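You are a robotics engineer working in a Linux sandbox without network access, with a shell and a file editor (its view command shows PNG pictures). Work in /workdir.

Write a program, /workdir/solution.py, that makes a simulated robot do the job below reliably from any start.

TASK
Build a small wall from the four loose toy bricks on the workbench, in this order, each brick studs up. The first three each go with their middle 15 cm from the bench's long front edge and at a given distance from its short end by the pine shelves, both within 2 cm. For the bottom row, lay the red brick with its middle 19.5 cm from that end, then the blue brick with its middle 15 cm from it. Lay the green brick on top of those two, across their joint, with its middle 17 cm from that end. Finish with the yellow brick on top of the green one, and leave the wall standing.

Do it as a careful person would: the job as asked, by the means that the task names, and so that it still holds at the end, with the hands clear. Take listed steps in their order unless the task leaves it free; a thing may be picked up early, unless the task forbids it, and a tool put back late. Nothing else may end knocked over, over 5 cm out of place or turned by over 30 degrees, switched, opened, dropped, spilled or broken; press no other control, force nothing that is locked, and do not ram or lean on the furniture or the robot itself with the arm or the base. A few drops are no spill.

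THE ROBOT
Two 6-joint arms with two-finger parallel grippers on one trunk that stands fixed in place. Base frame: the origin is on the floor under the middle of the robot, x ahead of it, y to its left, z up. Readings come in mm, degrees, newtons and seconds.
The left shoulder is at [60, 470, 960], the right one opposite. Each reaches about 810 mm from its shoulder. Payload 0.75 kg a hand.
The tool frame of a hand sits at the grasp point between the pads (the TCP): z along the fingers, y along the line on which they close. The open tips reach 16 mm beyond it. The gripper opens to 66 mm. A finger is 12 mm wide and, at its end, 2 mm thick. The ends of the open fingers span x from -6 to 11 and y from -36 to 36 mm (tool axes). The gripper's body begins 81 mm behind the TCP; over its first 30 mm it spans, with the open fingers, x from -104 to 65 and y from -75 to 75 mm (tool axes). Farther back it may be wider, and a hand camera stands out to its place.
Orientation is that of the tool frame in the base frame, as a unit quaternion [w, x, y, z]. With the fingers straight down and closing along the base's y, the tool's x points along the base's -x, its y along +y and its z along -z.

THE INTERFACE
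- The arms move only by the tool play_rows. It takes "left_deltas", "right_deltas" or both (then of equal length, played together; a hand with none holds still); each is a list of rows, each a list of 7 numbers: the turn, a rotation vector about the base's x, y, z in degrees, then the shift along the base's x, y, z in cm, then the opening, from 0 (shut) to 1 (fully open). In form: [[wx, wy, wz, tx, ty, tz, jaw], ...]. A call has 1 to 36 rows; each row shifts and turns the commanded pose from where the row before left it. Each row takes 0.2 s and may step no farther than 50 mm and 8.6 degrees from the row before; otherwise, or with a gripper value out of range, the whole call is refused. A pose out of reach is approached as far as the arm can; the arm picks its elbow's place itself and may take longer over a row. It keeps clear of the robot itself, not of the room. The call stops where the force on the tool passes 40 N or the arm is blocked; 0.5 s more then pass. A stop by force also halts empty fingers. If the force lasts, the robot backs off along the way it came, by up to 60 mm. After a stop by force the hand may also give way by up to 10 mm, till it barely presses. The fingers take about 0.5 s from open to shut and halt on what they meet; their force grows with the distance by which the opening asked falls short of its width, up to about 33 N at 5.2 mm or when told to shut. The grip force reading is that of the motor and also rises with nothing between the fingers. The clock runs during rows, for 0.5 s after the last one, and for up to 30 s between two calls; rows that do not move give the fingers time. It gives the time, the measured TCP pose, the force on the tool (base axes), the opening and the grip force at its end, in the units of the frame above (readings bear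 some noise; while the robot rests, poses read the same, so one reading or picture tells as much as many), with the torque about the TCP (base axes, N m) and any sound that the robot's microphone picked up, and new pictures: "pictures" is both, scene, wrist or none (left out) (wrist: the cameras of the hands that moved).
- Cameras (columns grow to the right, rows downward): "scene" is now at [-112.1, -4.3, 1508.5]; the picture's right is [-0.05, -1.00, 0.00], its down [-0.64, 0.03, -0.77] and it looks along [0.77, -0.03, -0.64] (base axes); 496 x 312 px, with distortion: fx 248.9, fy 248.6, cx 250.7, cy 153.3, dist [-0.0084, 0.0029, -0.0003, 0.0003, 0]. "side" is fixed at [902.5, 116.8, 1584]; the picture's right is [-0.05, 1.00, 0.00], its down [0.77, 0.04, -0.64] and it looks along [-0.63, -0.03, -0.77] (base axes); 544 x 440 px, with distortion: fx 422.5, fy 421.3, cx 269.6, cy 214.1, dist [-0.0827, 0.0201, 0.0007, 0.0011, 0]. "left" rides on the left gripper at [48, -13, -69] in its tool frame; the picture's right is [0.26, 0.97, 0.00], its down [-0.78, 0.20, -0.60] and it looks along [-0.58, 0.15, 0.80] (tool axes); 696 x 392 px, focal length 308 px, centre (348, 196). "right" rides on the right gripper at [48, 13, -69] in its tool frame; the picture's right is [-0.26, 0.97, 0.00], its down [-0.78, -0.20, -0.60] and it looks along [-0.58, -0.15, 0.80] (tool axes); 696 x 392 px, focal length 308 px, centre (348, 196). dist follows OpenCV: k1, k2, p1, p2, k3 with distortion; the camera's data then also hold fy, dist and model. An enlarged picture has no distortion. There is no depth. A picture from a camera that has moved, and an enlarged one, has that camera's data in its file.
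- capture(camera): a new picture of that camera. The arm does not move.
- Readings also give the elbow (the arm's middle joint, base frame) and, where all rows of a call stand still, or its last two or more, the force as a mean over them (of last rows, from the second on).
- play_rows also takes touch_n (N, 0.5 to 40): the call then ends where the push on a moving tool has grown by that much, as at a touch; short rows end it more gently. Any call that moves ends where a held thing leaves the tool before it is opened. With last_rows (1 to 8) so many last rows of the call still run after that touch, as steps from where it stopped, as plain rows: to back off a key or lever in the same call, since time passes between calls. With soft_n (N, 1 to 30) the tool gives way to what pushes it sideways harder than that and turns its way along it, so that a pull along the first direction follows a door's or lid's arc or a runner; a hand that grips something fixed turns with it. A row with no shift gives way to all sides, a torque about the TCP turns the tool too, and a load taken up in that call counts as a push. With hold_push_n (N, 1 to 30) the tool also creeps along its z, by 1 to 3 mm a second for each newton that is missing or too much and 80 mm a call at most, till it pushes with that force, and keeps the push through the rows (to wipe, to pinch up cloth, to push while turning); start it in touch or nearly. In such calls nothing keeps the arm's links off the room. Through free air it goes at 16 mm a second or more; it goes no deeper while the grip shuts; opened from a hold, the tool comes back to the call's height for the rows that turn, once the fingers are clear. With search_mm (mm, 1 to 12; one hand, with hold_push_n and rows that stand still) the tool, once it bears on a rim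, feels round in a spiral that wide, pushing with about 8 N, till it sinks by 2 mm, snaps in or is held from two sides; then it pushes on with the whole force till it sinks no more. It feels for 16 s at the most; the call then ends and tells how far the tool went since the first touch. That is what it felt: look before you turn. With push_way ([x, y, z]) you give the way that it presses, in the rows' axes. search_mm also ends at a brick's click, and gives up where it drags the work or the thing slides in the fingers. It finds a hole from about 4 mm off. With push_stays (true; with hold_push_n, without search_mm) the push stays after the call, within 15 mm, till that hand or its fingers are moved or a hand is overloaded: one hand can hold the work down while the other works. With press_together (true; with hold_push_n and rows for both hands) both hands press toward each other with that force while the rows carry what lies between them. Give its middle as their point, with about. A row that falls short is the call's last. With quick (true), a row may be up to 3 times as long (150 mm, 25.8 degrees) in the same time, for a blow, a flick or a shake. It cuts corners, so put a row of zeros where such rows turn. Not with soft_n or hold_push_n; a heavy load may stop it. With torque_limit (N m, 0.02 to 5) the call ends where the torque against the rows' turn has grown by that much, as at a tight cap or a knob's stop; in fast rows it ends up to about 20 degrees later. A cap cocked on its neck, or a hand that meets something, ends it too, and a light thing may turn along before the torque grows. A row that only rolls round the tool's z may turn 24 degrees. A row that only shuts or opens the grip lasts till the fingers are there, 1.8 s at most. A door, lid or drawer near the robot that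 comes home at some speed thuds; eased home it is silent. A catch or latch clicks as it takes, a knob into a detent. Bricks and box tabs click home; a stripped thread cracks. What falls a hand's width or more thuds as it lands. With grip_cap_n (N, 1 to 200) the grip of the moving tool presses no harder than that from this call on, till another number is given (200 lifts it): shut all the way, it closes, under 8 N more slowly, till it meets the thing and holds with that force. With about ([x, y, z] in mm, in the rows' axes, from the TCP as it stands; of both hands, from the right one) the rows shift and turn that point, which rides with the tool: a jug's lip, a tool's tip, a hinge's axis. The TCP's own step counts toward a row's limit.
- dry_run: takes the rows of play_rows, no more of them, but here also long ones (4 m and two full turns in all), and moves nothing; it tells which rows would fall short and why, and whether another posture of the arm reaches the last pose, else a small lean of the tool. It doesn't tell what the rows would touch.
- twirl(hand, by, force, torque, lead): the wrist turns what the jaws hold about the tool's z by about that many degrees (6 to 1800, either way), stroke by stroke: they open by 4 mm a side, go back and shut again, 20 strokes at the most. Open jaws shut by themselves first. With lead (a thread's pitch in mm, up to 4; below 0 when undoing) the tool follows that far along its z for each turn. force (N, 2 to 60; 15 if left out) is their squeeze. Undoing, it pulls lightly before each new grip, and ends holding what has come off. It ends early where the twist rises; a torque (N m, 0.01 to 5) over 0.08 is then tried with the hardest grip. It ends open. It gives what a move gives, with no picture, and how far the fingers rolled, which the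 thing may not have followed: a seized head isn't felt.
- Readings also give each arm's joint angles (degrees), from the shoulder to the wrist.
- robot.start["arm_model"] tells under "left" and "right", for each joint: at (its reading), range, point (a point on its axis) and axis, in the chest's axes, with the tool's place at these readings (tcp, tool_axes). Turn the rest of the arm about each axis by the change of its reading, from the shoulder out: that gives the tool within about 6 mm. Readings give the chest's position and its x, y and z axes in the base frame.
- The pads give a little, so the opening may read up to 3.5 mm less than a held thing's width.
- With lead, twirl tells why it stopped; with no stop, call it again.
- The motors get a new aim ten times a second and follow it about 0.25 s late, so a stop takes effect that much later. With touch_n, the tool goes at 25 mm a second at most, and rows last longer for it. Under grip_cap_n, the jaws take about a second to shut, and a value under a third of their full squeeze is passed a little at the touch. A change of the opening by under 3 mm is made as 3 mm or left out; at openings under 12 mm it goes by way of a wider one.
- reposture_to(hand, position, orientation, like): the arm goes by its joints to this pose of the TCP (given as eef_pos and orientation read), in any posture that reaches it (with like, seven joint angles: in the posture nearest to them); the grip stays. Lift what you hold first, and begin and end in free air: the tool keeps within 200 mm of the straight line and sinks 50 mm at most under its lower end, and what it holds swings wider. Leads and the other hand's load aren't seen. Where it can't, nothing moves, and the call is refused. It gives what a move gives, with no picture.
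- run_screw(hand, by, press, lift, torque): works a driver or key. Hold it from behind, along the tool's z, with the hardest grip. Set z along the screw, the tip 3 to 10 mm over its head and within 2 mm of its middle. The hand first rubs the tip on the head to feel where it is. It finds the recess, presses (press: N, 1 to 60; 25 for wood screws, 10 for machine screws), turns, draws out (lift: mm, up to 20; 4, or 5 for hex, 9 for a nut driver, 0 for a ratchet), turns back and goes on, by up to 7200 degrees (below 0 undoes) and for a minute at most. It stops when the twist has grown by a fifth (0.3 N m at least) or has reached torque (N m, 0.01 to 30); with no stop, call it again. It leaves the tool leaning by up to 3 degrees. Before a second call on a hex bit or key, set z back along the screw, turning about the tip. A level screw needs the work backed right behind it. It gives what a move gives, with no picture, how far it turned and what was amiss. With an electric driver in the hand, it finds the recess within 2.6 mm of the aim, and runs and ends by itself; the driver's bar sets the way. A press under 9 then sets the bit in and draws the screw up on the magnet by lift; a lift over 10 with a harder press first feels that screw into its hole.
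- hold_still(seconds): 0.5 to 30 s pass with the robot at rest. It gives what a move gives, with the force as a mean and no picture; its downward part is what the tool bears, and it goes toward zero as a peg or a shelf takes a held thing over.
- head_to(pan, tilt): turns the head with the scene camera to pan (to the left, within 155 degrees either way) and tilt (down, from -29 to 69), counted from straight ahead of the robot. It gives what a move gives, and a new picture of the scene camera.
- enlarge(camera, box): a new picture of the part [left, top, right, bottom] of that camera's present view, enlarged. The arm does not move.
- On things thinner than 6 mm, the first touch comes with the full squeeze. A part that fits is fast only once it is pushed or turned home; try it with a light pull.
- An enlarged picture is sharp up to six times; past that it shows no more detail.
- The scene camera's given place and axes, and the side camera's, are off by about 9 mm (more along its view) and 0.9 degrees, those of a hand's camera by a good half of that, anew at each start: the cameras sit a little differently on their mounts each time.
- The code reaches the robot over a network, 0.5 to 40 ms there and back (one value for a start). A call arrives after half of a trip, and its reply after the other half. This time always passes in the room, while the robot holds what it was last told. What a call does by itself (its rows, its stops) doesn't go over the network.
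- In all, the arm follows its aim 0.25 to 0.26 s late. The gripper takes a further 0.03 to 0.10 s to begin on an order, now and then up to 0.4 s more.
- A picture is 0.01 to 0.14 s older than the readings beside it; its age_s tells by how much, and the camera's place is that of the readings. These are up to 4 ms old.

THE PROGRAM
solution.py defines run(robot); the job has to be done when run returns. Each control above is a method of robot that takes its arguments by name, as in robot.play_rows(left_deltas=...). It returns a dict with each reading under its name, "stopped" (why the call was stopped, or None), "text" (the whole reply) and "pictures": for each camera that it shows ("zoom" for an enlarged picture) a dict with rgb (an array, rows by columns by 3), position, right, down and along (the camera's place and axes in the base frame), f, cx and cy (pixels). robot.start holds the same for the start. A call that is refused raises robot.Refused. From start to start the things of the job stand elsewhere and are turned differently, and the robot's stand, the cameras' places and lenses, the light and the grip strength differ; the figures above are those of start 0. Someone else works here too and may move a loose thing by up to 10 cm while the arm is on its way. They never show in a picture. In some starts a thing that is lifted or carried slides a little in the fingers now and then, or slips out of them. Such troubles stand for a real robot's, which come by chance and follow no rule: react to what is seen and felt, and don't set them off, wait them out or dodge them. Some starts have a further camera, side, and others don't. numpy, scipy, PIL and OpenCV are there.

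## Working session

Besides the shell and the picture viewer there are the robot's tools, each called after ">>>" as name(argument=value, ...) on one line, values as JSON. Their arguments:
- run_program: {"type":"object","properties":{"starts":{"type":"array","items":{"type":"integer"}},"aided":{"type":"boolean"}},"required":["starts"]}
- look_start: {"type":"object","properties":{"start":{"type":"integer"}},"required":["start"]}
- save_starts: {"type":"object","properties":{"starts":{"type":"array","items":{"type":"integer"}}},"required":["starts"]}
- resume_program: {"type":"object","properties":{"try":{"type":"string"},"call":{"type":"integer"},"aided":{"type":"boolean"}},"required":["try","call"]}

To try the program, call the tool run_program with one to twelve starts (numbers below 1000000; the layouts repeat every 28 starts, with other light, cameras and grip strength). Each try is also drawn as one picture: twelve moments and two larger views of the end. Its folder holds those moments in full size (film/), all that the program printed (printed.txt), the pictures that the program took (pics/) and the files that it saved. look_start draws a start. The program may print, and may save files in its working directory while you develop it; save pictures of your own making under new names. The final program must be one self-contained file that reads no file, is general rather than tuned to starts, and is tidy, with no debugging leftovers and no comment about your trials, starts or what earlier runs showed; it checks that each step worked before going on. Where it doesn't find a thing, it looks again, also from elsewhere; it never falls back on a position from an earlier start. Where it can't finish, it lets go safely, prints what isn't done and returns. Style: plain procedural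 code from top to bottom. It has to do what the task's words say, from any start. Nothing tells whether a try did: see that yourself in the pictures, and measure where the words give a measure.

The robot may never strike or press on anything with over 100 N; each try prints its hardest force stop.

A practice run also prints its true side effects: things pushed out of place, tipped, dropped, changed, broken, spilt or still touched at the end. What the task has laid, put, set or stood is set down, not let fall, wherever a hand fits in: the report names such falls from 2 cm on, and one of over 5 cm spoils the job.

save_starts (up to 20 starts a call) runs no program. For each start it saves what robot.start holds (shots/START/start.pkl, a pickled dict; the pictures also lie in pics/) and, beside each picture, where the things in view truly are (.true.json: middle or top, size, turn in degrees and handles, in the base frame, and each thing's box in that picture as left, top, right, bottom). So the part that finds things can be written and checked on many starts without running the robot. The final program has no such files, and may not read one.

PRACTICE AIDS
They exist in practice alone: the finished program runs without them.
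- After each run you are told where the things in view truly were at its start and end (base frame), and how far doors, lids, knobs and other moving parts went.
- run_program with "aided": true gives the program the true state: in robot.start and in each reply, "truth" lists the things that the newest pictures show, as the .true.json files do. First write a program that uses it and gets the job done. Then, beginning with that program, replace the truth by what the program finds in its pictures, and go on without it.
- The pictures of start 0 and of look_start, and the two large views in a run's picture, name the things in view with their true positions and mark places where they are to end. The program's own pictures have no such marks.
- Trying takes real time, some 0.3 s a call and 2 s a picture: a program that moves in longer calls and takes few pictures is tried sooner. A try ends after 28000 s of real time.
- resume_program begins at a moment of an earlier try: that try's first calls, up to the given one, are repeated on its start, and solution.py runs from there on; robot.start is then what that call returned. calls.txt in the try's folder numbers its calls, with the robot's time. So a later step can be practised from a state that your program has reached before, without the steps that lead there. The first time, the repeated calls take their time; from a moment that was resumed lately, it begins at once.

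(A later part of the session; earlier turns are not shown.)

View /workdir/my/right_a.png

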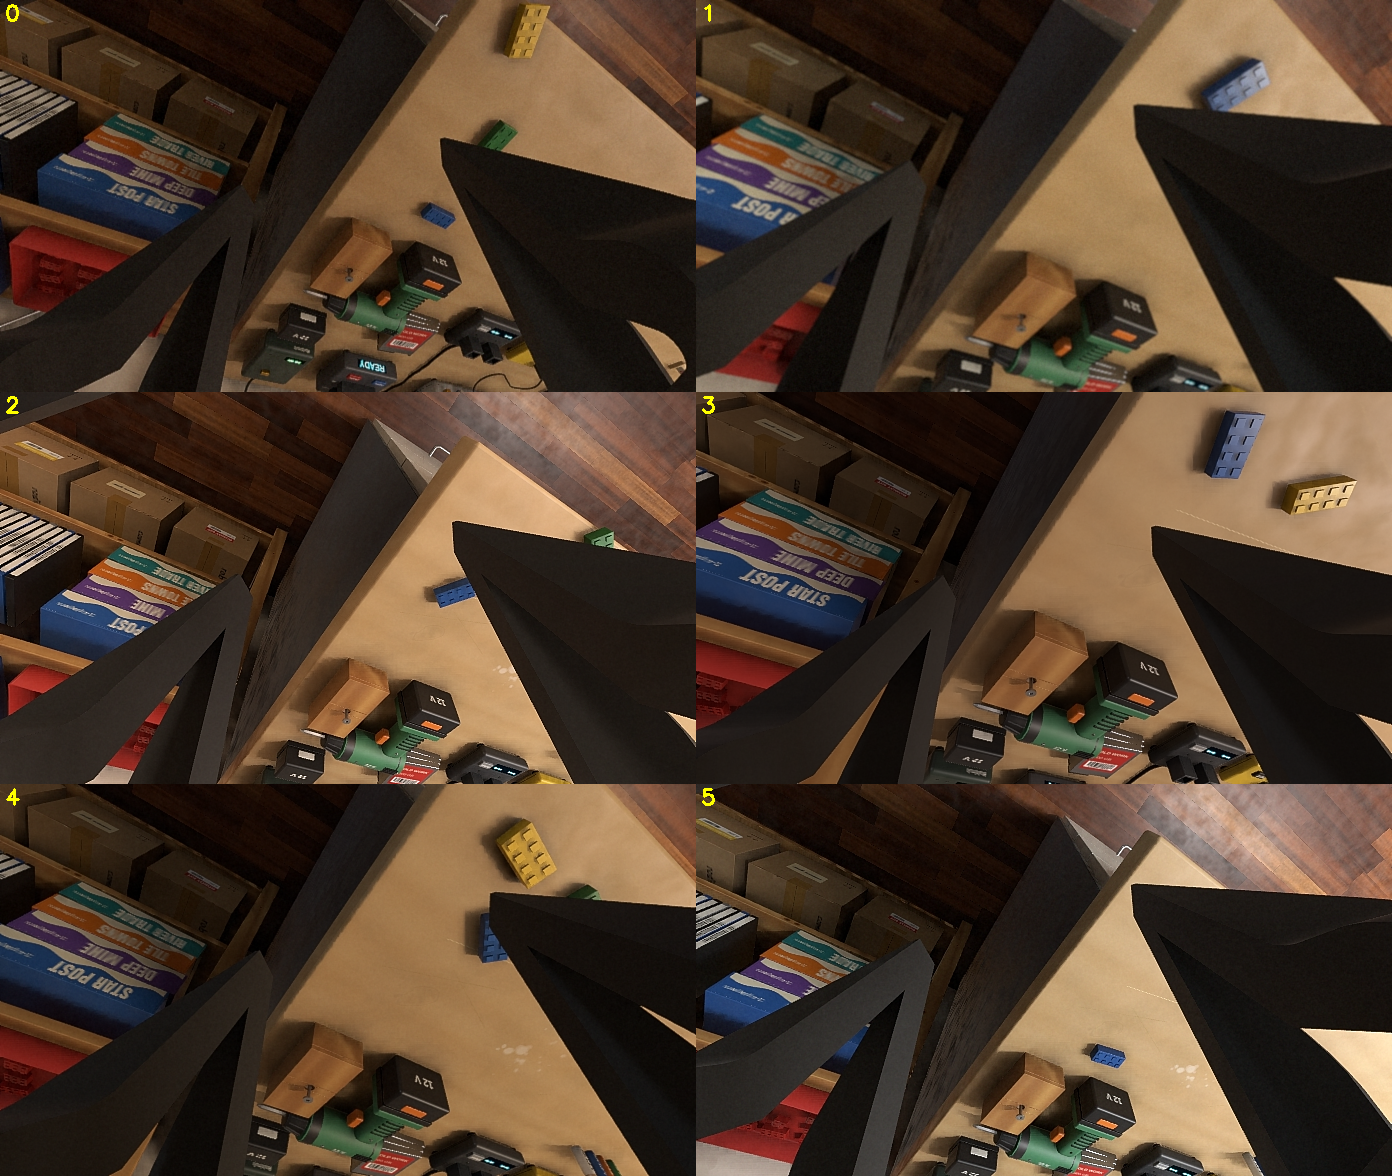

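```bash
cd /workdir; cat > solution.py <<'E'
import numpy as np, pickle
from scipy.spatial.transform import Rotation as Ro
np.set_printoptions(precision=1,suppress=True)
LOG=[]
def pose(r,h):
    q=r[h+'_orientation']; return np.array(r[h+'_eef_pos'],float),Ro.from_quat([q[1],q[2],q[3],q[0]])
def down(yaw): return Ro.from_euler('z',yaw,degrees=True)*Ro.from_euler('y',180,degrees=True)
def run(robot):
    st={'r':robot.start}
    cmd={h:pose(robot.start,h) for h in('left','right')}
    def go(h,p,R,jaw,tag,step=30,**kw):
        p0,R0=cmd[h]; d=np.array(p)-p0; w=(R*R0.inv()).as_rotvec(degrees=True)
        n=int(max(1,np.ceil(np.linalg.norm(d)/step),np.ceil(np.linalg.norm(w)/7)))
        rows=[[*(w/n),*(d/n/10),jaw] for _ in range(n)]
        r=robot.play_rows(**{h+'_deltas':[[float(x) for x in a] for a in rows]},**kw)
        cmd[h]=(np.array(p,float),R); st['r']=r
        pm,Rm=pose(r,h)
        print(tag,h,'t',r['time'],'err',pm-p,(Rm*R.inv()).as_rotvec(degrees=True),'F',r[h+'_ft_force'],'w',r[h+'_gripper_width'],r[h+'_grip_force'],r['stopped'],r[h+'_joint angles'])
        LOG.append((tag,r)); return r
    def zoom(cam,box,tag):
        r=robot.enlarge(camera=cam,box=box); LOG.append((tag,r)); p=r['pictures']['zoom']
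        print(tag,list(r),{k:(v if k!='rgb' else v.shape) for k,v in p.items()}); return r
    print(robot.start['truth'])
    B=[t for t in robot.start['truth'] if t['name']=='building block']
    go('left',[330,420,1090],down(0),1,'parkL')
    go('right',[300,-300,1090],down(0),1,'parkR')
    r=robot.head_to(pan=5,tilt=46); LOG.append(('head',r)); print(r['text'])
    zoom('scene',[170,90,330,230],'z1')
    zoom('scene',[210,130,292,182],'z2')
    for j in (1,0.66,0.33,0):
        go('left',[560,200,1000],down(0),j,'cal%d'%(j*100),pictures='wrist')
    go('left',[560,200,1000],down(0),1,'same')
    b=B[0]; c=np.array(b['centre']); yaw=(b['yaw']+90)%180-90
    go('left',c+[0,0,100],down(yaw),1,'h100',pictures='wrist')
    go('left',c+[0,0,50],down(yaw),1,'h50',pictures='both')
    zoom('left',[248,100,448,300],'zh50')
    for k in range(6): go('left',c+[k+1,0,50],down(yaw),1,'dx')
    for k in range(6): go('left',c+[5-k,0,50],down(yaw),1,'-dx')
    go('left',c+[0,0,30],down(yaw),0.7,'h30',pictures='wrist')
    go('left',c+[0,0,0],down(yaw),0.7,'touch',step=3,touch_n=4,pictures='both')
    print(st['r']['text'])
    pickle.dump(LOG,open('log.pkl','wb'))
E
```

```text
(no output)
```

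>>> run_program(starts=[0], aided=true)

```text
start 0: the program ran to its end; ended at 28 s after 27 calls; force stops 0; side effects: none; picture: runs/003_start0/film.png
truly, at the start (base frame, mm): building block middle [652.0, 140.0, 867.0], turned 139.0 degrees; building block middle [508.0, -1.0, 867.0], turned 44.0 degrees; building block middle [414.0, 66.0, 867.0], turned 137.0 degrees; building block middle [311.0, 88.0, 867.0], turned -16.0 degrees; wood screw middle [548.0, -131.0, 898.0], slid to 0.0 (shut 0.0, open 15.0); batten with a screw middle [548.0, -131.0, 877.0], turned -135.0 degrees; orange-banded battery pack middle [589.0, -23.0, 885.0], turned -135.0 degrees; cordless driver chuck middle [624.0, -175.0, 885.0], turned to 0.0 degrees (shut 0.0, open 360.0); cordless driver trigger middle [640.0, -100.0, 885.0], slid to -0.0 (shut 0.0, open 8.0); cordless driver middle [638.0, -94.0, 885.0], turned -135.0 degrees
truly, at the end (base frame, mm): building block middle [652.0, 140.0, 867.0], turned 139.0 degrees; bare front strip of the workbench top [1096.0, 714.0, 860.0], turned -135.0 degrees; building block middle [508.0, -1.0, 867.0], turned 44.0 degrees; building block middle [414.0, 66.0, 867.0], turned 137.0 degrees; building block middle [311.0, 88.0, 867.0], turned -16.0 degrees; orange-banded battery pack middle [589.0, -23.0, 885.0], turned -135.0 degrees; bench drawer marked drivers middle [654.0, 53.0, 704.0], slid to 0.0 (shut 0.0, open 464.0); battery charger drain key middle [776.0, 52.0, 887.0], slid to -0.0 (shut 0.0, open 3.0); rechargeable battery middle [832.0, 211.0, 884.0], turned -135.0 degrees; rechargeable battery middle [852.0, 233.0, 884.0], turned -135.0 degrees; battery charger middle [820.0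, 57.0, 886.0], turned -135.0 degrees; cordless driver trigger middle [640.0, -100.0, 885.0], slid to -0.0 (shut 0.0, open 8.0); rechargeable battery middle [873.0, 251.0, 884.0], turned -135.0 degrees; cordless driver middle [638.0, -94.0, 885.0], turned -135.0 degrees; wood screw middle [548.0, -131.0, 898.0], slid to 0.0 (shut 0.0, open 15.0); batten with a screw middle [548.0, -131.0, 877.0], turned -135.0 degrees
truly, parts that move: wood screw slides from 0 (shut) to 15 (open) mm: 0 at the start, 0 to 0 on the way, 0 at the end; cordless driver chuck turns from 0 (shut) to 360 (open) degrees: 0 at the start, 0 to 0 on the way, 0 at the end; cordless driver trigger slides from 0 (shut) to 8 (open) mm: -0 at the start, -0 to -0 on the way, -0 at the end; battery charger drain key slides from 0 (shut) to 3 (open) mm: -0 at the start, -0 to -0 on the way, -0 at the end; bench drawer marked drivers slides from 0 (shut) to 464 (open) mm: 0 at the start, 0 to 0 on the way, 0 at the end
 65.4 0.1 None [27.8, 47.2, 0.0, 39.3, 0.1, 95.1, 27.9]
dx left t 17.5 err [-103.5   71.    25.1] [ 0.8  0.9 41.1] F [-15.9, 7.6, -8.9] w 65.4 0.0 None [27.8, 47.2, 0.0, 38.7, 0.1, 95.4, 27.8]
dx left t 18.2 err [-103.4   70.9   28.3] [ 0.6  0.6 41.1] F [-18.0, 8.7, -7.7] w 65.4 0.1 None [27.7, 47.2, 0.0, 38.1, 0.1, 95.7, 27.8]
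dx left t 18.9 err [-104.    70.7   30.8] [ 0.5  0.4 41.1] F [-21.8, 10.9, -8.2] w 65.4 0.0 None [27.7, 47.2, 0.0, 37.5, 0.1, 96.0, 27.7]
dx left t 19.6 err [-104.    70.7   33.6] [ 0.2  0.3 41.1] F [-24.4, 13.5, -9.6] w 65.4 0.0 None [27.7, 47.2, 0.0, 37.0, 0.1, 96.2, 27.7]
-dx left t 20.3 err [-103.    70.8   33.7] [ 0.2  0.3 41.1] F [1.5, -1.0, 1.8] w 65.4 0.1 None [27.7, 47.2, 0.0, 37.0, 0.1, 96.2, 27.7]
-dx left t 21.2 err [-102.6   71.2   31.5] [ 0.4  0.4 41.1] F [14.2, -7.3, 4.4] w 65.4 0.0 None [27.7, 47.2, 0.0, 37.5, 0.1, 96.0, 27.7]
-dx left t 21.9 err [-101.8   71.1   30.2] [ 0.5  0.4 41.1] F [22.2, -11.5, 6.0] w 65.4 0.1 None [27.7, 47.2, 0.0, 37.7, 0.1, 95.8, 27.7]
-dx left t 22.6 err [-101.5   71.6   25.8] [ 0.8  0.8 41.1] F [27.1, -13.8, 6.5] w 65.4 0.1 None [27.7, 47.2, 0.0, 38.6, 0.1, 95.3, 27.7]
-dx left t 23.4 err [-100.5   71.6   25.8] [ 0.8  0.8 41.1] F [26.4, -14.2, 6.6] w 65.4 0.0 None [27.7, 47.2, 0.0, 38.6, 0.1, 95.3, 27.7]
-dx left t 24.1 err [-101.3   72.5   20.6] [ 1.2  1.2 41.1] F [32.3, -16.7, 5.6] w 65.4 0.1 None [27.7, 47.1, 0.0, 39.6, 0.1, 94.9, 27.7]
h30 left t 25.3 err [-102.3   73.3   18.5] [ 1.4  1.4 41.1] F [33.4, -17.7, 2.3] w 46.5 0.0 None [27.7, 46.8, 0.0, 44.4, 0.1, 90.7, 27.7]
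touch left t 27.8 err [-104.3   73.5   20.6] [ 1.2  1.1 41.1] F [27.9, -13.2, 0.7] w 46.5 0.0 None [27.7, 46.6, 0.0, 50.2, 0.1, 84.8, 27.8]
time: 27.8
left_eef_pos: [547.7, 213.5, 887.6]
left_orientation: [-0.012, -0.001, 1.0, 0.006]
left_ft_force: [27.9, -13.2, 0.7]
left_moment: [0.11, 0.32, 0.0]
left_gripper_width: 46.5
left_grip_force: 0.0
left_joint angles: [27.7, 46.6, 0.0, 50.2, 0.1, 84.8, 27.8]
left_elbow: [288.9, 350.0, 1123.1]
right_eef_pos: [300.8, -300.3, 1093.2]
right_orientation: [-0.007, 0.001, 1.0, 0.002]
right_ft_force: [11.7, 9.6, 8.0]
right_moment: [-0.28, 0.25, -0.04]
right_gripper_width: 66.0
right_grip_force: 0.0
right_joint angles: [34.7, -11.7, 0.0, 96.5, 0.7, 95.7, 34.8]
right_elbow: [57.9, -471.0, 1266.0]
left joints allow a turn about the tool's z of: [200.0, -140.0]
chest position: [-0.0, 0.0, 960.1]
chest axes: [[1.0, 0.0, 0.0], [0.0, 1.0, 0.0], [0.0, 0.0, 1.0]]
head pan, tilt: [4.9, 46.0]
```

```bash
cd /workdir; ls runs/003_start0 runs/003_start0/pics; cut -c1-420 runs/003_start0/printed.txt | sed -n '2,3p;21,36p'; head -20 runs/003_start0/calls.txt | cut -c1-200
```

```text
runs/003_start0:
calls.txt
film
film.png
log.pkl
pics
printed.txt
solution.py

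runs/003_start0/pics:
000_left.json
000_left.png
000_right.json
000_right.png
000_scene.json
000_scene.png
000_side.json
000_side.png
003_scene.json
003_scene.png
004_zoom.json
004_zoom.png
005_zoom.json
005_zoom.png
006_left.json
006_left.png
007_left.json
007_left.png
008_left.json
008_left.png
009_left.json
009_left.png
012_left.json
012_left.png
013_left.json
013_left.png
013_scene.json
013_scene.png
014_zoom.json
014_zoom.png
028_left.json
028_left.png
029_left.json
029_left.png
029_scene.json
029_scene.png
parkL left t 1.9 err [ 4.3 -1.8 -1.3] [-0.1  0.6 -0. ] F [12.8, -2.5, 4.1] w 66.0 0.1 None [10.6, -14.5, 0.0, 100.1, 0.2, 95.1, 10.6]
parkR right t 4.2 err [0.7 0.  3.4] [ 0.   0.6 -0.1] F [12.3, 9.9, 8.1] w 66.0 0.1 None [34.9, -11.6, 0.0, 96.4, 0.4, 95.7, 35.0]
chest position: [-0.0, 0.0, 960.1]
chest axes: [[1.0, 0.0, 0.0], [0.0, 1.0, 0.0], [0.0, 0.0, 1.0]]
head pan, tilt: [4.9, 46.0]
z1 ['stopped', 'text', '2.22 times; it has an f, cx and cy of its own', 'truth', 'pictures'] {'position': array([-117.9,    7.6, 1498.5]), 'right': array([ 0.1, -1. ,  0. ]), 'down': array([-0.7, -0.1, -0.7]), 'along': array([ 0.7,  0.1, -0.7]), 'f': 552.4, 'cx': 249.6, 'cy': 140.7, 'age_s': 0.104, 'rgb': (312, 496, 3)}
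z2 ['stopped', 'text', '5.97 times; it has an f, cx and cy of its own', 'truth', 'pictures'] {'position': array([-117.9,    7.6, 1498.5]), 'right': array([ 0.1, -1. ,  0. ]), 'down': array([-0.7, -0.1, -0.7]), 'along': array([ 0.7,  0.1, -0.7]), 'f': 1487.0, 'cx': 246.1, 'cy': 139.6, 'age_s': 0.114, 'rgb': (312, 496, 3)}
cal100 left t 8.4 err [-9.  11.2  1.7] [-0.   0.1  0.1] F [-11.1, 5.1, -0.9] w 66.0 0.0 None [27.8, 53.7, 0.0, 14.4, 0.1, 112.0, 27.9]
cal66 left t 9.3 err [-8.6 11.1  1. ] [-0.   0.1  0.1] F [-1.8, 1.9, 1.5] w 44.0 0.1 None [27.8, 54.2, 0.0, 13.5, 0.1, 112.4, 27.9]
cal33 left t 10.3 err [-8.1 10.9  1. ] [-0.   0.   0.1] F [0.8, -0.2, 3.6] w 22.0 0.1 None [27.8, 54.3, 0.0, 13.3, 0.0, 112.4, 27.9]
cal0 left t 11.2 err [-9.3 11.2  1.5] [-0.   0.2  0.1] F [-7.3, 4.8, 0.4] w 0.0 25.4 None [27.8, 54.1, 0.0, 13.6, 0.1, 112.5, 27.9]
same left t 13.5 err [-8.8 11.1 -1.1] [0.2 0.5 0.1] F [-6.6, 2.9, -2.0] w 65.4 0.0 None [27.8, 54.3, 0.0, 13.9, 0.1, 112.3, 27.9]
h100 left t 14.2 err [-100.8   71.1   32.4] [ 0.2  0.3 41.1] F [-5.7, 3.3, -1.5] w 65.4 0.0 None [27.8, 54.3, 0.0, 13.8, 0.1, 112.4, 27.9]
h50 left t 15.2 err [-102.3   72.    18.5] [ 1.5  1.3 41.2] F [35.1, -17.9, 3.8] w 65.4 0.1 None [27.8, 47.2, 0.0, 39.9, 0.1, 94.9, 27.9]
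zh50 ['stopped', 'text', '1.96 times; it has an f, cx and cy of its own', 'truth', 'pictures'] {'position': array([ 502.5,  198.6, 1006. ]), 'right': array([-0.3,  1. ,  0. ]), 'down': array([0.8, 0.2, 0.6]), 'along': array([ 0.6,  0.2, -0.8]), 'f': 602.9, 'cx': 348.0, 'cy': 188.2, 'age_s': 0.112, 'rgb': (392, 696, 3)}
dx left t 15.9 err [-103.4   72.    18.2] [ 1.4  1.4 41.2] F [-4.6, 2.9, -8.3] w 65.4 0.0 None [27.8, 47.1, 0.0, 40.1, 0.1, 94.7, 27.9]
dx left t 16.7 err [-103.4   71.5   22.1] [ 1.2  1.1 41.2] F [-7.3, 3.2, -7.1] w 65.4 0.1 None [27.8, 47.2, 0.0, 39.3, 0.1, 95.1, 27.9]
dx left t 17.5 err [-103.5   71.    25.1] [ 0.8  0.9 41.1] F [-15.9, 7.6, -8.9] w 65.4 0.0 None [27.8, 47.2, 0.0, 38.7, 0.1, 95.4, 27.8]
1 1.9 s play_rows
2 4.2 s play_rows
3 5.3 s head_to
4 5.3 s enlarge
5 5.4 s enlarge
6 8.4 s play_rows
7 9.3 s play_rows
8 10.3 s play_rows
9 11.2 s play_rows
10 13.5 s play_rows
11 14.2 s play_rows
12 15.2 s play_rows
13 15.2 s enlarge
14 15.9 s play_rows
15 16.7 s play_rows
16 17.5 s play_rows
17 18.2 s play_rows
18 18.9 s play_rows
19 19.6 s play_rows
20 20.3 s play_rows
```

```bash
cd /workdir; cat > my/tile.py <<'E'
import sys,cv2,numpy as np
def tile(ims,cols,fn,w=None):
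    ims=[cv2.imread(i) if isinstance(i,str) else i for i in ims]
    if w: ims=[cv2.resize(i,(w,int(i.shape[0]*w/i.shape[1])),interpolation=cv2.INTER_AREA) for i in ims]
    H=max(i.shape[0] for i in ims); W=max(i.shape[1] for i in ims)
    ims=[cv2.copyMakeBorder(i,0,H-i.shape[0],0,W-i.shape[1],0) for i in ims]
    while len(ims)%cols: ims.append(ims[0]*0)
    cv2.imwrite(fn,np.vstack([np.hstack(ims[k:k+cols]) for k in range(0,len(ims),cols)]))
if __name__=='__main__': tile(sys.argv[3:],int(sys.argv[2]),sys.argv[1])
E
P=runs/003_start0/pics; python3 my/tile.py my/t1.png 2 $P/004_zoom.png $P/005_zoom.png $P/006_left.png $P/007_left.png $P/008_left.png $P/009_left.png
cat > my/lay.py <<'E'
import pickle,json,glob,numpy as np
def layout(i):
    i%=28
    th={}
    for f in sorted(glob.glob(f'/workdir/shots/{i}/pics/*.true.json'),reverse=True):
        for t in json.load(open(f))['things']:
            if 'centre' in t: th.setdefault((t['name'],tuple(t['centre'])),t)
    B=[t for t in th.values() if t['name']=='building block']
    bat=[t for t in th.values() if t['name'].startswith('batten')][0]
    d=np.round((np.array(bat['centre'][:2])-[548,-131])/35.355)*35.355
    return np.array([268.7,56.6])+d,B
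if __name__=='__main__':
  for i in range(28):
    c,B=layout(i); U=np.array([1,1])/2**.5;V=np.array([1,-1])/2**.5
    g=c+172*U+150*V
    s='%2d g L%d R%d |'%(i,np.hypot(*(g-[60,470])),np.hypot(*(g-[60,-470])))
    for t in B:
        p=np.array(t['centre'][:2]); l=p-[60,470]; r=p-[60,-470]
        s+=' u%3d v%3d y%3d L%d R%d |'%((p-c)@U,(p-c)@V,(t['yaw']-45+90)%180-90,np.hypot(*l),np.hypot(*r))
    print(s)
E
python3 my/lay.py
```

```text
 0 g L590 R695 | u330 v212 y-86 L677 R850 | u128 v209 y -1 L650 R648 | u109 v 96 y-88 L537 R642 | u 52 v  7 y-61 L457 R611 |
 1 g L640 R692 | u245 v 10 y-29 L510 R782 | u 74 v 41 y 73 L536 R608 | u245 v 75 y 53 L574 R771 | u179 v 70 y-51 L561 R707 |
 2 g L640 R692 | u365 v 72 y 29 L604 R891 | u 83 v118 y 54 L611 R605 | u177 v  5 y-33 L496 R717 | u163 v 89 y 20 L580 R688 |
 3 g L590 R695 | u284 v178 y-73 L634 R805 | u 74 v 69 y-62 L514 R614 | u269 v 10 y 12 L467 R818 | u158 v 59 y 41 L499 R698 |
 4 g L640 R692 | u345 v133 y-66 L655 R866 | u105 v 99 y-46 L590 R630 | u148 v 48 y-16 L538 R680 | u 73 v 43 y-14 L538 R607 |
 5 g L640 R692 | u245 v 87 y 70 L585 R770 | u127 v216 y  9 L706 R648 | u349 v135 y -5 L657 R870 | u134 v 57 y 40 L547 R665 |
 6 g L640 R692 | u279 v198 y 24 L701 R800 | u 62 v176 y-66 L671 R581 | u379 v 36 y-61 L576 R910 | u117 v 70 y-62 L560 R646 |
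 7 g L594 R745 | u261 v 23 y -6 L492 R855 | u 43 v118 y  0 L560 R622 | u173 v 14 y 64 L460 R773 | u 45 v  9 y 81 L451 R652 |
 8 g L590 R695 | u342 v225 y 77 L694 R861 | u 46 v226 y 41 L674 R566 | u159 v 47 y 85 L487 R702 | u199 v 63 y-74 L506 R737 |
 9 g L640 R692 | u285 v142 y 10 L648 R806 | u 41 v186 y 33 L683 R561 | u231 v 71 y-47 L568 R758 | u111 v 43 y  4 L534 R644 |
10 g L690 R692 | u134 v145 y-47 L685 R654 | u141 v212 y 60 L752 R667 | u189 v 10 y-82 L552 R718 | u165 v 77 y-87 L617 R686 |
11 g L640 R692 | u168 v209 y 21 L699 R688 | u 82 v237 y 25 L729 R605 | u378 v 27 y-63 L567 R910 | u186 v 65 y 29 L556 R714 |
12 g L590 R695 | u322 v168 y-56 L633 R844 | u 83 v117 y 31 L560 R613 | u370 v106 y -8 L591 R898 | u 49 v 19 y 82 L468 R605 |
13 g L640 R692 | u301 v128 y 30 L638 R822 | u148 v220 y-49 L710 R669 | u206 v 50 y-45 L543 R737 | u122 v 28 y 56 L518 R659 |
14 g L644 R742 | u321 v168 y 69 L696 R891 | u 66 v 22 y-16 L512 R654 | u342 v 82 y-57 L623 R917 | u133 v 21 y  1 L512 R720 |
15 g L590 R695 | u255 v103 y 37 L554 R785 | u124 v206 y-46 L646 R645 | u180 v 59 y-37 L500 R719 | u118 v 81 y 60 L521 R654 |
16 g L690 R692 | u314 v 73 y 59 L636 R835 | u 88 v231 y-75 L773 R618 | u349 v138 y 46 L708 R869 | u 66 v103 y  3 L648 R587 |
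17 g L640 R692 | u341 v 85 y-52 L608 R865 | u151 v211 y 45 L701 R672 | u246 v 43 y 12 L542 R777 | u170 v 86 y 74 L576 R696 |
18 g L644 R742 | u197 v 20 y 19 L520 R783 | u125 v206 y -4 L697 R695 | u352 v 48 y-67 L597 R930 | u 48 v118 y -4 L609 R620 |
19 g L590 R695 | u301 v183 y -1 L642 R822 | u181 v 96 y-73 L537 R713 | u169 v 16 y-14 L456 R720 | u 40 v130 y 18 L579 R567 |
20 g L640 R692 | u221 v221 y 56 L715 R742 | u111 v210 y 67 L701 R632 | u221 v 63 y 11 L559 R750 | u 83 v 97 y 16 L590 R608 |
21 g L590 R695 | u170 v 84 y-27 L525 R704 | u 52 v144 y 27 L592 R577 | u139 v 40 y -6 L480 R684 | u 71 v 83 y  4 L528 R607 |
22 g L694 R742 | u181 v211 y-11 L756 R756 | u 92 v191 y -2 L731 R665 | u318 v 71 y-28 L650 R889 | u121 v 83 y 27 L624 R692 |
23 g L640 R692 | u252 v118 y-85 L617 R774 | u141 v229 y-88 L719 R664 | u310 v 99 y  1 L612 R834 | u103 v 35 y-28 L527 R638 |
24 g L640 R692 | u139 v114 y-81 L604 R662 | u 81 v125 y -3 L618 R603 | u296 v 56 y -3 L567 R825 | u 95 v 36 y  6 L528 R630 |
25 g L640 R692 | u288 v 34 y-37 L543 R820 | u 74 v102 y 17 L596 R598 | u251 v 94 y-14 L594 R775 | u168 v 14 y 53 L505 R707 |
26 g L640 R692 | u231 v201 y -7 L696 R751 | u168 v234 y 14 L724 R691 | u277 v 51 y-84 L557 R807 | u176 v 24 y 20 L515 R712 |
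27 g L590 R695 | u342 v165 y 24 L636 R864 | u105 v196 y -6 L637 R625 | u259 v139 y 35 L591 R783 | u190 v102 y 17 L544 R721 |
```

View /workdir/my/t1.png

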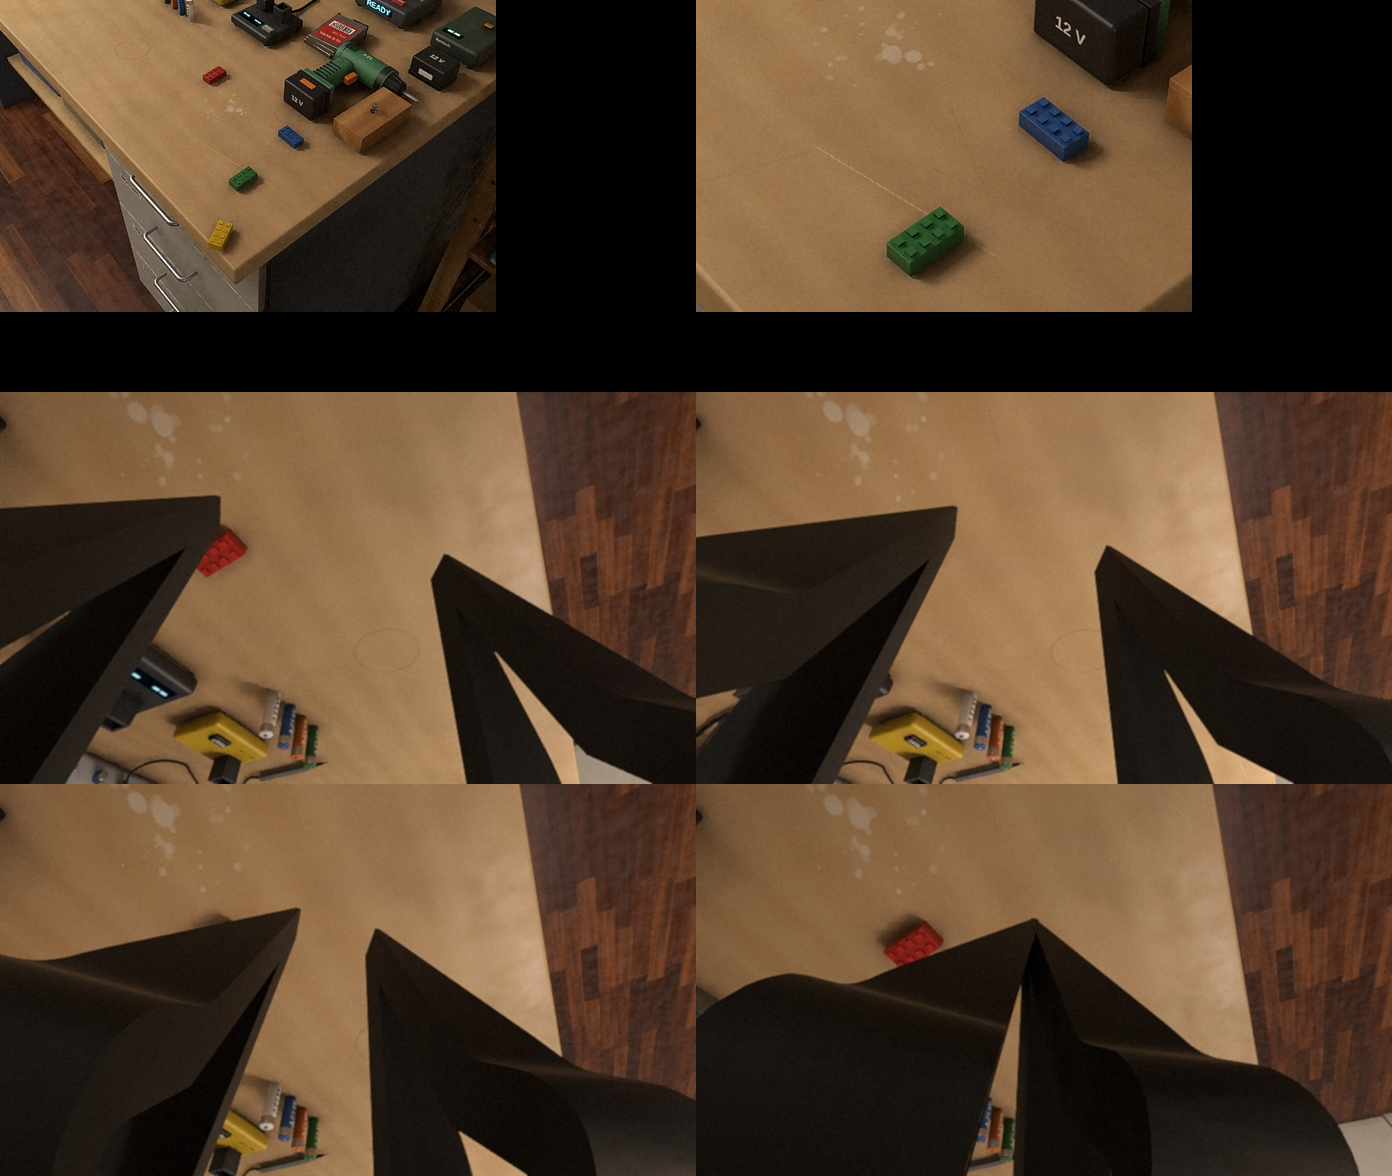

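```bash
cd /workdir; cat > my/kin0.py <<'E'
import numpy as np, pickle
from scipy.spatial.transform import Rotation as Ro
np.set_printoptions(precision=2,suppress=True,linewidth=200)
J=[0,1,3,4,5,6]
def T_(R=np.eye(3),p=(0,0,0)):
    T=np.eye(4); T[:3,:3]=R; T[:3,3]=p; return T
def rot(v): return Ro.from_rotvec(np.array(v,float),degrees=True).as_matrix()
def rv(R): return Ro.from_matrix(R).as_rotvec(degrees=True)
def rpose(r,h):
    q=r[h+'_orientation']; return T_(Ro.from_quat([q[1],q[2],q[3],q[0]]).as_matrix(),r[h+'_eef_pos'])
def model(start,h):
    m=start['arm_model'][h]; c=np.array([0,0,960.])
    ax=np.array(m['axis'])[J]; ax/=np.linalg.norm(ax,axis=1)[:,None]
    return dict(at=np.array(m['at'])[J],ax=ax,pt=np.array(m['point'])[J]+c,T0=T_(Ro.from_matrix(np.array(m['tool_axes']).T).as_matrix(),m['tcp']+c))
def fk(m,q,full=False):
    T=np.eye(4); A=[];P=[]
    for a,p,d in zip(m['ax'],m['pt'],q-m['at']):
        A.append(T[:3,:3]@a);P.append(T[:3,:3]@p+T[:3,3])
        R=rot(a*d); T=T@T_(R,p-R@p)
    T=T@m['T0']
    if full: return T,np.array(A),np.array(P)
    return T
def jac(m,q):
    T,A,P=fk(m,q,True); return T,np.vstack([np.cross(A,T[:3,3]-P).T*np.pi/180,A.T])
def ik(m,T,q):
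    q=np.array(q,float)
    for _ in range(60):
        C,Jm=jac(m,q); e=np.r_[T[:3,3]-C[:3,3],rv(T[:3,:3]@C[:3,:3].T)]
        d=np.linalg.solve(Jm.T@Jm+1e-4*np.eye(6),Jm.T@e); q+=d*min(1,15/max(np.abs(d).max(),1e-9))
        if np.abs(d).max()<1e-5: break
    return q
def tool(p,az,tilt,roll=0): return T_(rot([0,0,az])@rot([0,180-tilt,0])@rot([0,0,roll]),p)
E
cat my/kin0.py > solution.py; cat >> solution.py <<'E'
LOG=[]
def run(robot):
    M={h:model(robot.start,h) for h in('left','right')}
    Q={h:M[h]['at'].copy() for h in M}
    def goq(h,q,jaw,tag,hold=0,**kw):
        m=M[h]; q0=Q[h]; n=1
        while True:
            Ts=[fk(m,q0+(q-q0)*k/n) for k in range(n+1)]
            rows=[[*rv(b[:3,:3]@a[:3,:3].T),*((b-a)[:3,3]/10),jaw] for a,b in zip(Ts,Ts[1:])]
            if all(np.linalg.norm(x[:3])<6 and np.linalg.norm(x[3:6])<2 for x in rows): break
            n+=1
        rows+=[[0]*6+[jaw]]*hold
        r=robot.play_rows(**{h+'_deltas':np.array(rows).tolist()},**kw); Q[h]=q.copy()
        qm=np.array(r[h+'_joint angles'])[J]
        print(tag,r['time'],'dq',qm-q,'ik',ik(m,rpose(r,h),qm)-q,'F',r[h+'_ft_force'],r['stopped'],[k for k in r if k not in robot.start and 'allow' not in k])
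        LOG.append((tag,h,q.copy(),r)); return r
    def go(h,T,jaw,tag,**kw): return goq(h,ik(M[h],T,Q[h]),jaw,tag,**kw)
    def zoomat(cam,pic,p,k,tag):
        R=np.array([pic['right'],pic['down'],pic['along']]); c=R@(p-pic['position']); u,v=c[:2]/c[2]*pic['f']+[pic['cx'],pic['cy']]
        H,W=pic['rgb'].shape[:2]; u=np.clip(u,W/k/2,W-W/k/2); v=np.clip(v,H/k/2,H-H/k/2)
        r=robot.enlarge(camera=cam,box=[float(x) for x in (u-W/k/2,v-H/k/2,u+W/k/2,v+H/k/2)]); LOG.append((tag,cam,None,r))
    LOG.append(('start',None,None,robot.start))
    B=[t for t in robot.start['truth'] if t['name']=='building block']
    go('left',tool([330,420,1090],0,0),1,'parkL')
    go('right',tool([300,-300,1090],0,0),1,'parkR')
    r=robot.head_to(pan=5,tilt=46); LOG.append(('head',None,None,r)); sp=r['pictures']['scene']
    zoomat('scene',sp,np.array([470,60,860]),2,'bench')
    for b in B: zoomat('scene',sp,np.array(b['centre']),6,'brick')
    for roll in (0,45,90,135):
        go('left',tool([380,130,1060],0,-20,roll),1 if roll!=90 else 0.6,'shape',hold=2)
        zoomat('scene',sp,np.array([400,130,1130]),2.5,'shapez')
    go('left',tool([480,130,980],-40,30),1,'base',hold=3)
    q0=Q['left'].copy()
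    for k in list(range(1,11))+list(range(9,-11,-1))+list(range(-9,1)):
        goq('left',q0+0.2*k*np.array([1,1,-1,1,1,1]),1,'step%d'%k,**({'pictures':'wrist'} if k%5==0 else {}))
    rng=np.random.default_rng(0)
    for k in range(24):
        az=-45+rng.uniform(-70,70); t=rng.uniform(0,30); z=rng.uniform(960,1040)
        p=np.array([rng.uniform(380,480),rng.uniform(70,180),z])
        T=tool(p,az,t)
        if np.linalg.norm(p-200*T[:3,2]-[60,470,960])>590: continue
        go('left',T,[1,1,0.6,0.3][k%4],'view',hold=3,pictures='wrist')
    go('left',tool([330,420,1090],0,0),1,'parkL')
    for k in range(16):
        az=45+rng.uniform(-50,50); t=rng.uniform(10,35); z=rng.uniform(980,1040)
        p=np.array([rng.uniform(350,450),rng.uniform(-60,60),z])
        T=tool(p,az,t)
        if np.linalg.norm(p-200*T[:3,2]-[60,-470,960])>590: continue
        go('right',T,[1,1,0.6,0.3][k%4],'view',hold=3,pictures='wrist')
    pickle.dump(LOG,open('log.pkl','wb'))
    print('\n'*3000)
E
```

```text
(no output)
```

>>> run_program(starts=[3], aided=true)

```text
start 3: the program ran to its end; ended at 143 s after 89 calls; force stops 0; side effects: none; picture: runs/004_start3/film.png
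truly, at the start (base frame, mm): building block middle [596.0, 131.0, 867.0], turned -28.0 degrees; building block middle [370.0, 60.0, 867.0], turned -17.0 degrees; building block middle [467.0, 240.0, 867.0], turned -123.0 degrees; building block middle [423.0, 127.0, 867.0], turned -94.0 degrees; wood screw middle [548.0, -131.0, 898.0], slid to 0.0 (shut 0.0, open 15.0); batten with a screw middle [548.0, -131.0, 877.0], turned -135.0 degrees; orange-banded battery pack middle [589.0, -23.0, 885.0], turned -135.0 degrees; cordless driver trigger middle [640.0, -100.0, 885.0], slid to -0.0 (shut 0.0, open 8.0); cordless driver chuck middle [624.0, -175.0, 885.0], turned to 0.0 degrees (shut 0.0, open 360.0); cordless driver middle [638.0, -94.0, 885.0], turned -135.0 degrees; white-banded battery pack middle [689.0, -251.0, 880.0], turned -135.0 degrees
truly, at the end (base frame, mm): building block middle [596.0, 131.0, 867.0], turned -28.0 degrees; bare front strip of the workbench top [1096.0, 714.0, 860.0], turned -135.0 degrees; building block middle [370.0, 60.0, 867.0], turned -17.0 degrees; building block middle [467.0, 240.0, 867.0], turned -123.0 degrees; building block middle [423.0, 127.0, 867.0], turned -94.0 degrees; orange-banded battery pack middle [589.0, -23.0, 885.0], turned -135.0 degrees; wood screw middle [548.0, -131.0, 898.0], slid to 0.0 (shut 0.0, open 15.0); batten with a screw middle [548.0, -131.0, 877.0], turned -135.0 degrees; cordless driver trigger middle [640.0, -100.0, 885.0], slid to -0.0 (shut 0.0, open 8.0); cordless driver middle [638.0, -94.0, 885.0], turned -135.0 degrees; cordless driver chuck middle [624.0, -175.0, 885.0], turned to 0.0 degrees (shut 0.0, open 360.0); bench drawer marked drivers middle [654.0, 53.0,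 704.0], slid to 0.0 (shut 0.0, open 464.0); battery charger drain key middle [776.0, 52.0, 887.0], slid to -0.0 (shut 0.0, open 3.0)
truly, parts that move: wood screw slides from 0 (shut) to 15 (open) mm: 0 at the start, 0 to 0 on the way, 0 at the end; cordless driver trigger slides from 0 (shut) to 8 (open) mm: -0 at the start, -0 to -0 on the way, -0 at the end; cordless driver chuck turns from 0 (shut) to 360 (open) degrees: 0 at the start, 0 to 0 on the way, 0 at the end; battery charger drain key slides from 0 (shut) to 3 (open) mm: -0 at the start, -0 to -0 on the way, -0 at the end; bench drawer marked drivers slides from 0 (shut) to 464 (open) mm: 0 at the start, 0 to 0 on the way, 0 at the end
```

```bash
cd /workdir; grep -v '^$' runs/004_start3/printed.txt | sed -E 's/ +/ /g; s/None \[\]//' | awk 'NR<=10{print;next}{sub(/dq \[[^]]*\]/,"");print}' | head -64; ls runs/004_start3/pics | grep png | tr '\n' ' '; P=runs/004_start3/pics; python3 my/tile.py my/t1.png 2 $(ls $P/*zoom.png | tail -4)
```

```text
parkL 2.6 dq [ 0.01 0.99 -0.83 0.39 0.6 0.15] ik [-0.03 0.94 -0.77 0.37 0.58 0.24] F [12.1, -3.5, 7.2] 
parkR 5.9 dq [-0.1 0.94 -1.45 0.18 0.77 0.14] ik [-0.09 0.86 -1.48 0.23 0.75 0.16] F [9.3, 8.7, 6.4] 
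shape 11.5 dq [-0.1 -0.55 1.04 -0.23 -0.53 0.19] ik [-0.14 -0.49 0.93 -0.28 -0.51 0.22] F [-21.3, 19.7, -11.8] None ['left_mean force', 'right_mean force']
shape 14.1 dq [-0.11 -0.04 0.23 0.5 -0.14 0.5 ] ik [-0.18 -0.21 0.48 0.49 -0.28 0.42] F [-17.6, 15.0, -9.8] None ['left_mean force', 'right_mean force']
shape 16.6 dq [-0.31 0.89 -1.22 1.04 0.99 0.73] ik [-0.28 0.78 -1.01 1.03 0.93 0.71] F [1.3, 0.4, 3.7] None ['left_mean force', 'right_mean force']
shape 19.2 dq [-0.3 2.02 -3.18 1.06 2.54 0.85] ik [-0.24 1.97 -3.2 1.02 2.52 0.92] F [-16.3, 13.3, -8.0] None ['left_mean force', 'right_mean force']
base 24.2 dq [-0.16 1.81 -0.01 1.04 0.05 -1.18] ik [-0.13 1.77 -0.06 0.99 0.15 -1.19] F [15.5, -12.7, 1.9] None ['left_mean force', 'right_mean force']
step1 24.9 dq [-0.36 1.61 0.19 0.84 -0.15 -0.98] ik [-0.35 1.55 0.19 0.79 -0.14 -0.92] F [12.9, -9.8, -1.0] 
step2 25.6 dq [-0.46 1.41 0.39 1.24 -0.15 -1.08] ik [-0.49 1.35 0.4 1.35 -0.19 -1.18] F [7.9, -5.1, -3.0] 
step3 26.3 dq [-0.56 1.21 0.59 1.14 -0.35 -1.18] ik [-0.57 1.13 0.65 1.22 -0.47 -1.31] F [9.2, -6.2, -1.2] 
step4 27.1  ik [-0.57 0.96 0.77 1.02 -0.19 -1.15] F [-1.7, 2.3, -6.1] 
step5 27.8  ik [-0.4 0.82 0.87 0.77 -0.17 -0.78] F [-5.4, 6.0, -5.4] 
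step6 28.5  ik [-0.45 0.52 1.04 0.67 -0.18 -0.88] F [-7.0, 7.2, -5.7] 
step7 29.3  ik [-0.34 0.36 0.74 0.51 -0.01 -0.66] F [-9.5, 9.2, -5.8] 
step8 30.0  ik [-0.47 0.14 0.77 0.79 -0.07 -0.76] F [-9.8, 9.7, -4.9] 
step9 30.7  ik [-0.29 -0.03 0.94 0.55 -0.21 -0.56] F [-7.2, 7.7, -1.9] 
step10 31.4  ik [-0.38 -0.22 0.73 0.45 0.05 -0.67] F [-12.2, 11.1, -3.9] 
step9 32.2  ik [-0.2 -0.07 0.64 0.96 0.06 -1.29] F [-5.9, 3.4, 0.8] 
step8 32.9  ik [-0.05 0.16 0.37 0.96 0.34 -0.78] F [-1.7, 1.3, 1.4] 
step7 33.6  ik [-0.1 0.39 0.25 1.14 0. -0.88] F [3.8, -4.6, 3.9] 
step6 34.4  ik [-0.25 0.53 0.12 1.47 0.14 -1.36] F [1.6, -3.7, 1.8] 
step5 35.1  ik [-0.07 0.76 0.07 1.31 0.02 -1.01] F [9.8, -7.8, 3.7] 
step4 35.8  ik [-0.06 0.95 0. 1.49 0.02 -1.16] F [9.4, -8.7, 4.1] 
step3 36.5  ik [-0.19 1.22 -0.21 1.7 0.37 -1.4 ] F [8.4, -8.2, 2.7] 
step2 37.3  ik [-0.03 1.39 -0.04 0.92 0.23 -0.6 ] F [13.4, -11.5, 1.5] 
step1 38.0  ik [-0.08 1.48 0.21 1.15 0.01 -0.83] F [14.6, -13.9, 2.2] 
step0 38.7  ik [-0.23 1.71 -0.05 1.47 0.3 -1.15] F [15.5, -12.2, -1.1] 
step-1 39.5  ik [-0.09 1.76 0.11 1.07 0.11 -0.98] F [15.2, -13.4, 1.4] 
step-2 40.2  ik [-0.3 1.85 -0.05 1.34 0.32 -1.22] F [9.9, -9.9, -2.6] 
step-3 40.9  ik [-0.16 1.69 0.29 1.48 -0.13 -1.25] F [14.9, -12.3, 0.6] 
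step-4 41.6  ik [-0.18 1.78 0.16 1.43 -0.12 -1.26] F [14.7, -13.7, 1.7] 
step-5 42.4  ik [-0.35 1.73 0.12 1.54 0.01 -1.52] F [15.2, -13.4, 0.9] 
step-6 43.2  ik [-0.38 1.72 -0.03 1.56 0.21 -1.61] F [15.4, -11.7, -0.5] 
step-7 43.9  ik [-0.22 1.69 0.05 1.2 0.13 -1.16] F [15.0, -12.1, 0.3] 
step-8 44.7  ik [-0.28 1.67 0.11 1.17 0.1 -1.03] F [11.9, -10.4, -0.9] 
step-9 45.4  ik [-0.14 1.7 -0.11 1.12 0.34 -1.02] F [15.8, -12.7, 0.6] 
step-10 46.1  ik [-0.28 1.77 -0.05 1.35 0.24 -1.29] F [15.7, -12.9, -0.1] 
step-9 46.9  ik [-0.46 1.55 0.13 1.11 0.06 -1.34] F [14.0, -10.2, 0.6] 
step-8 47.6  ik [-0.59 1.38 0.29 1.15 -0.06 -1.44] F [14.8, -10.3, 2.8] 
step-7 48.3  ik [-0.45 1.19 0.48 0.83 -0.21 -1.02] F [5.3, -2.8, -3.7] 
step-6 49.0  ik [-0.57 0.95 0.65 0.82 0.1 -1.04] F [-5.7, 5.6, -6.9] 
step-5 49.8  ik [-0.34 0.79 0.84 0.67 -0.09 -0.84] F [-3.3, 3.6, -4.9] 
step-4 50.5  ik [-0.48 0.6 0.89 1.1 -0.21 -0.94] F [-5.6, 4.8, -5.3] 
step-3 51.2  ik [-0.49 0.43 1.03 0.96 -0.32 -0.98] F [-5.3, 5.3, -6.4] 
step-2 52.0  ik [-0.52 0.14 1.29 0.86 -0.67 -0.94] F [-7.8, 7.8, -4.6] 
step-1 52.8  ik [-0.48 0.03 0.86 1.11 -0.24 -0.98] F [-12.1, 8.9, -5.0] 
step0 53.5  ik [-0.63 -0.29 1.07 1.22 -0.42 -1.43] F [-12.5, 11.1, -4.3] 
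view 55.9  ik [-0.49 1.1 0.54 0.54 -0.76 -0.49] F [12.5, -12.2, -0.3] None ['left_mean force', 'right_mean force']
view 58.4  ik [ 0.15 -0.35 0.43 0.28 0.15 -0.37] F [-13.7, 12.3, -6.2] None ['left_mean force', 'right_mean force']
view 60.6  ik [ 0.08 -0.71 1. -0.26 -0.55 0.06] F [-12.8, 12.5, -7.5] None ['left_mean force', 'right_mean force']
view 65.1  ik [-0.14 1.62 -0.94 0.4 1.41 0.14] F [11.8, -9.8, 3.8] None ['left_mean force', 'right_mean force']
view 67.5  ik [-0.56 0.52 -0.64 1.09 1.45 0.07] F [-18.7, 16.7, -9.8] None ['left_mean force', 'right_mean force']
view 70.6  ik [-0.34 1.78 -0.25 1.13 0.88 -1.21] F [15.3, -13.0, 3.1] None ['left_mean force', 'right_mean force']
view 73.5  ik [-0.31 -0.84 1.6 0.5 -0.9 -0.61] F [-13.8, 14.2, -5.1] None ['left_mean force', 'right_mean force']
view 76.7  ik [-0.25 0.47 -0.41 0.87 0.85 -0.24] F [-20.4, 15.4, -9.3] None ['left_mean force', 'right_mean force']
view 79.3  ik [-0.33 1.73 -0.03 0.62 0.11 -0.53] F [15.5, -15.2, 3.0] None ['left_mean force', 'right_mean force']
view 82.0  ik [ 0.07 1.24 0.47 -0.13 -0.62 -0.01] F [15.4, -13.7, 3.9] None ['left_mean force', 'right_mean force']
view 83.8  ik [-0.29 -0.57 1.01 -0.14 -0.36 -0.15] F [-13.8, 16.1, -7.7] None ['left_mean force', 'right_mean force']
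view 87.9  ik [-0.13 0.31 -0.21 0.66 1.11 0. ] F [-13.2, 11.2, -4.0] None ['left_mean force', 'right_mean force']
view 90.5  ik [-0.1 -0.31 0.18 0.84 0.21 -0.44] F [1.6, -1.6, 6.4] None ['left_mean force', 'right_mean force']
view 93.0  ik [-0.32 -0.78 1.89 0.53 -1.16 -0.5 ] F [-16.8, 20.0, -10.8] None ['left_mean force', 'right_mean force']
view 95.1  ik [-0.04 1.45 0.3 0.75 -0.11 -0.73] F [14.7, -15.2, 2.1] None ['left_mean force', 'right_mean force']
view 97.5  ik [-0.28 -0.28 0.9 1.02 -0.02 -0.6 ] F [-18.5, 13.8, -9.1] None ['left_mean force', 'right_mean force']
view 100.2  ik [-0.13 -0.53 0.49 0.1 -0.43 -0.22] F [3.8, -4.1, 6.0] None ['left_mean force', 'right_mean force']
000_left.png 000_right.png 000_scene.png 000_side.png 004_scene.png 005_zoom.png 006_zoom.png 007_zoom.png 008_zoom.png 009_zoom.png 011_zoom.png 014_zoom.png 016_zoom.png 019_zoom.png 026_left.png 032_left.png 037_left.png 043_left.png 049_left.png 055_left.png 060_left.png 066_left.png 067_left.png 069_left.png 070_left.png 071_left.png 073_left.png 074_left.png 076_left.png 077_left.png 079_left.png 080_left.png 082_left.png 083_left.png 085_left.png 086_left.png 088_left.png 089_left.png 090_left.png 092_left.png 093_left.png 094_left.png 096_left.png 097_left.png 098_left.png 101_right.png 103_right.png 104_right.png 105_right.png 106_right.png 108_right.png 109_right.png 111_right.png 
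```

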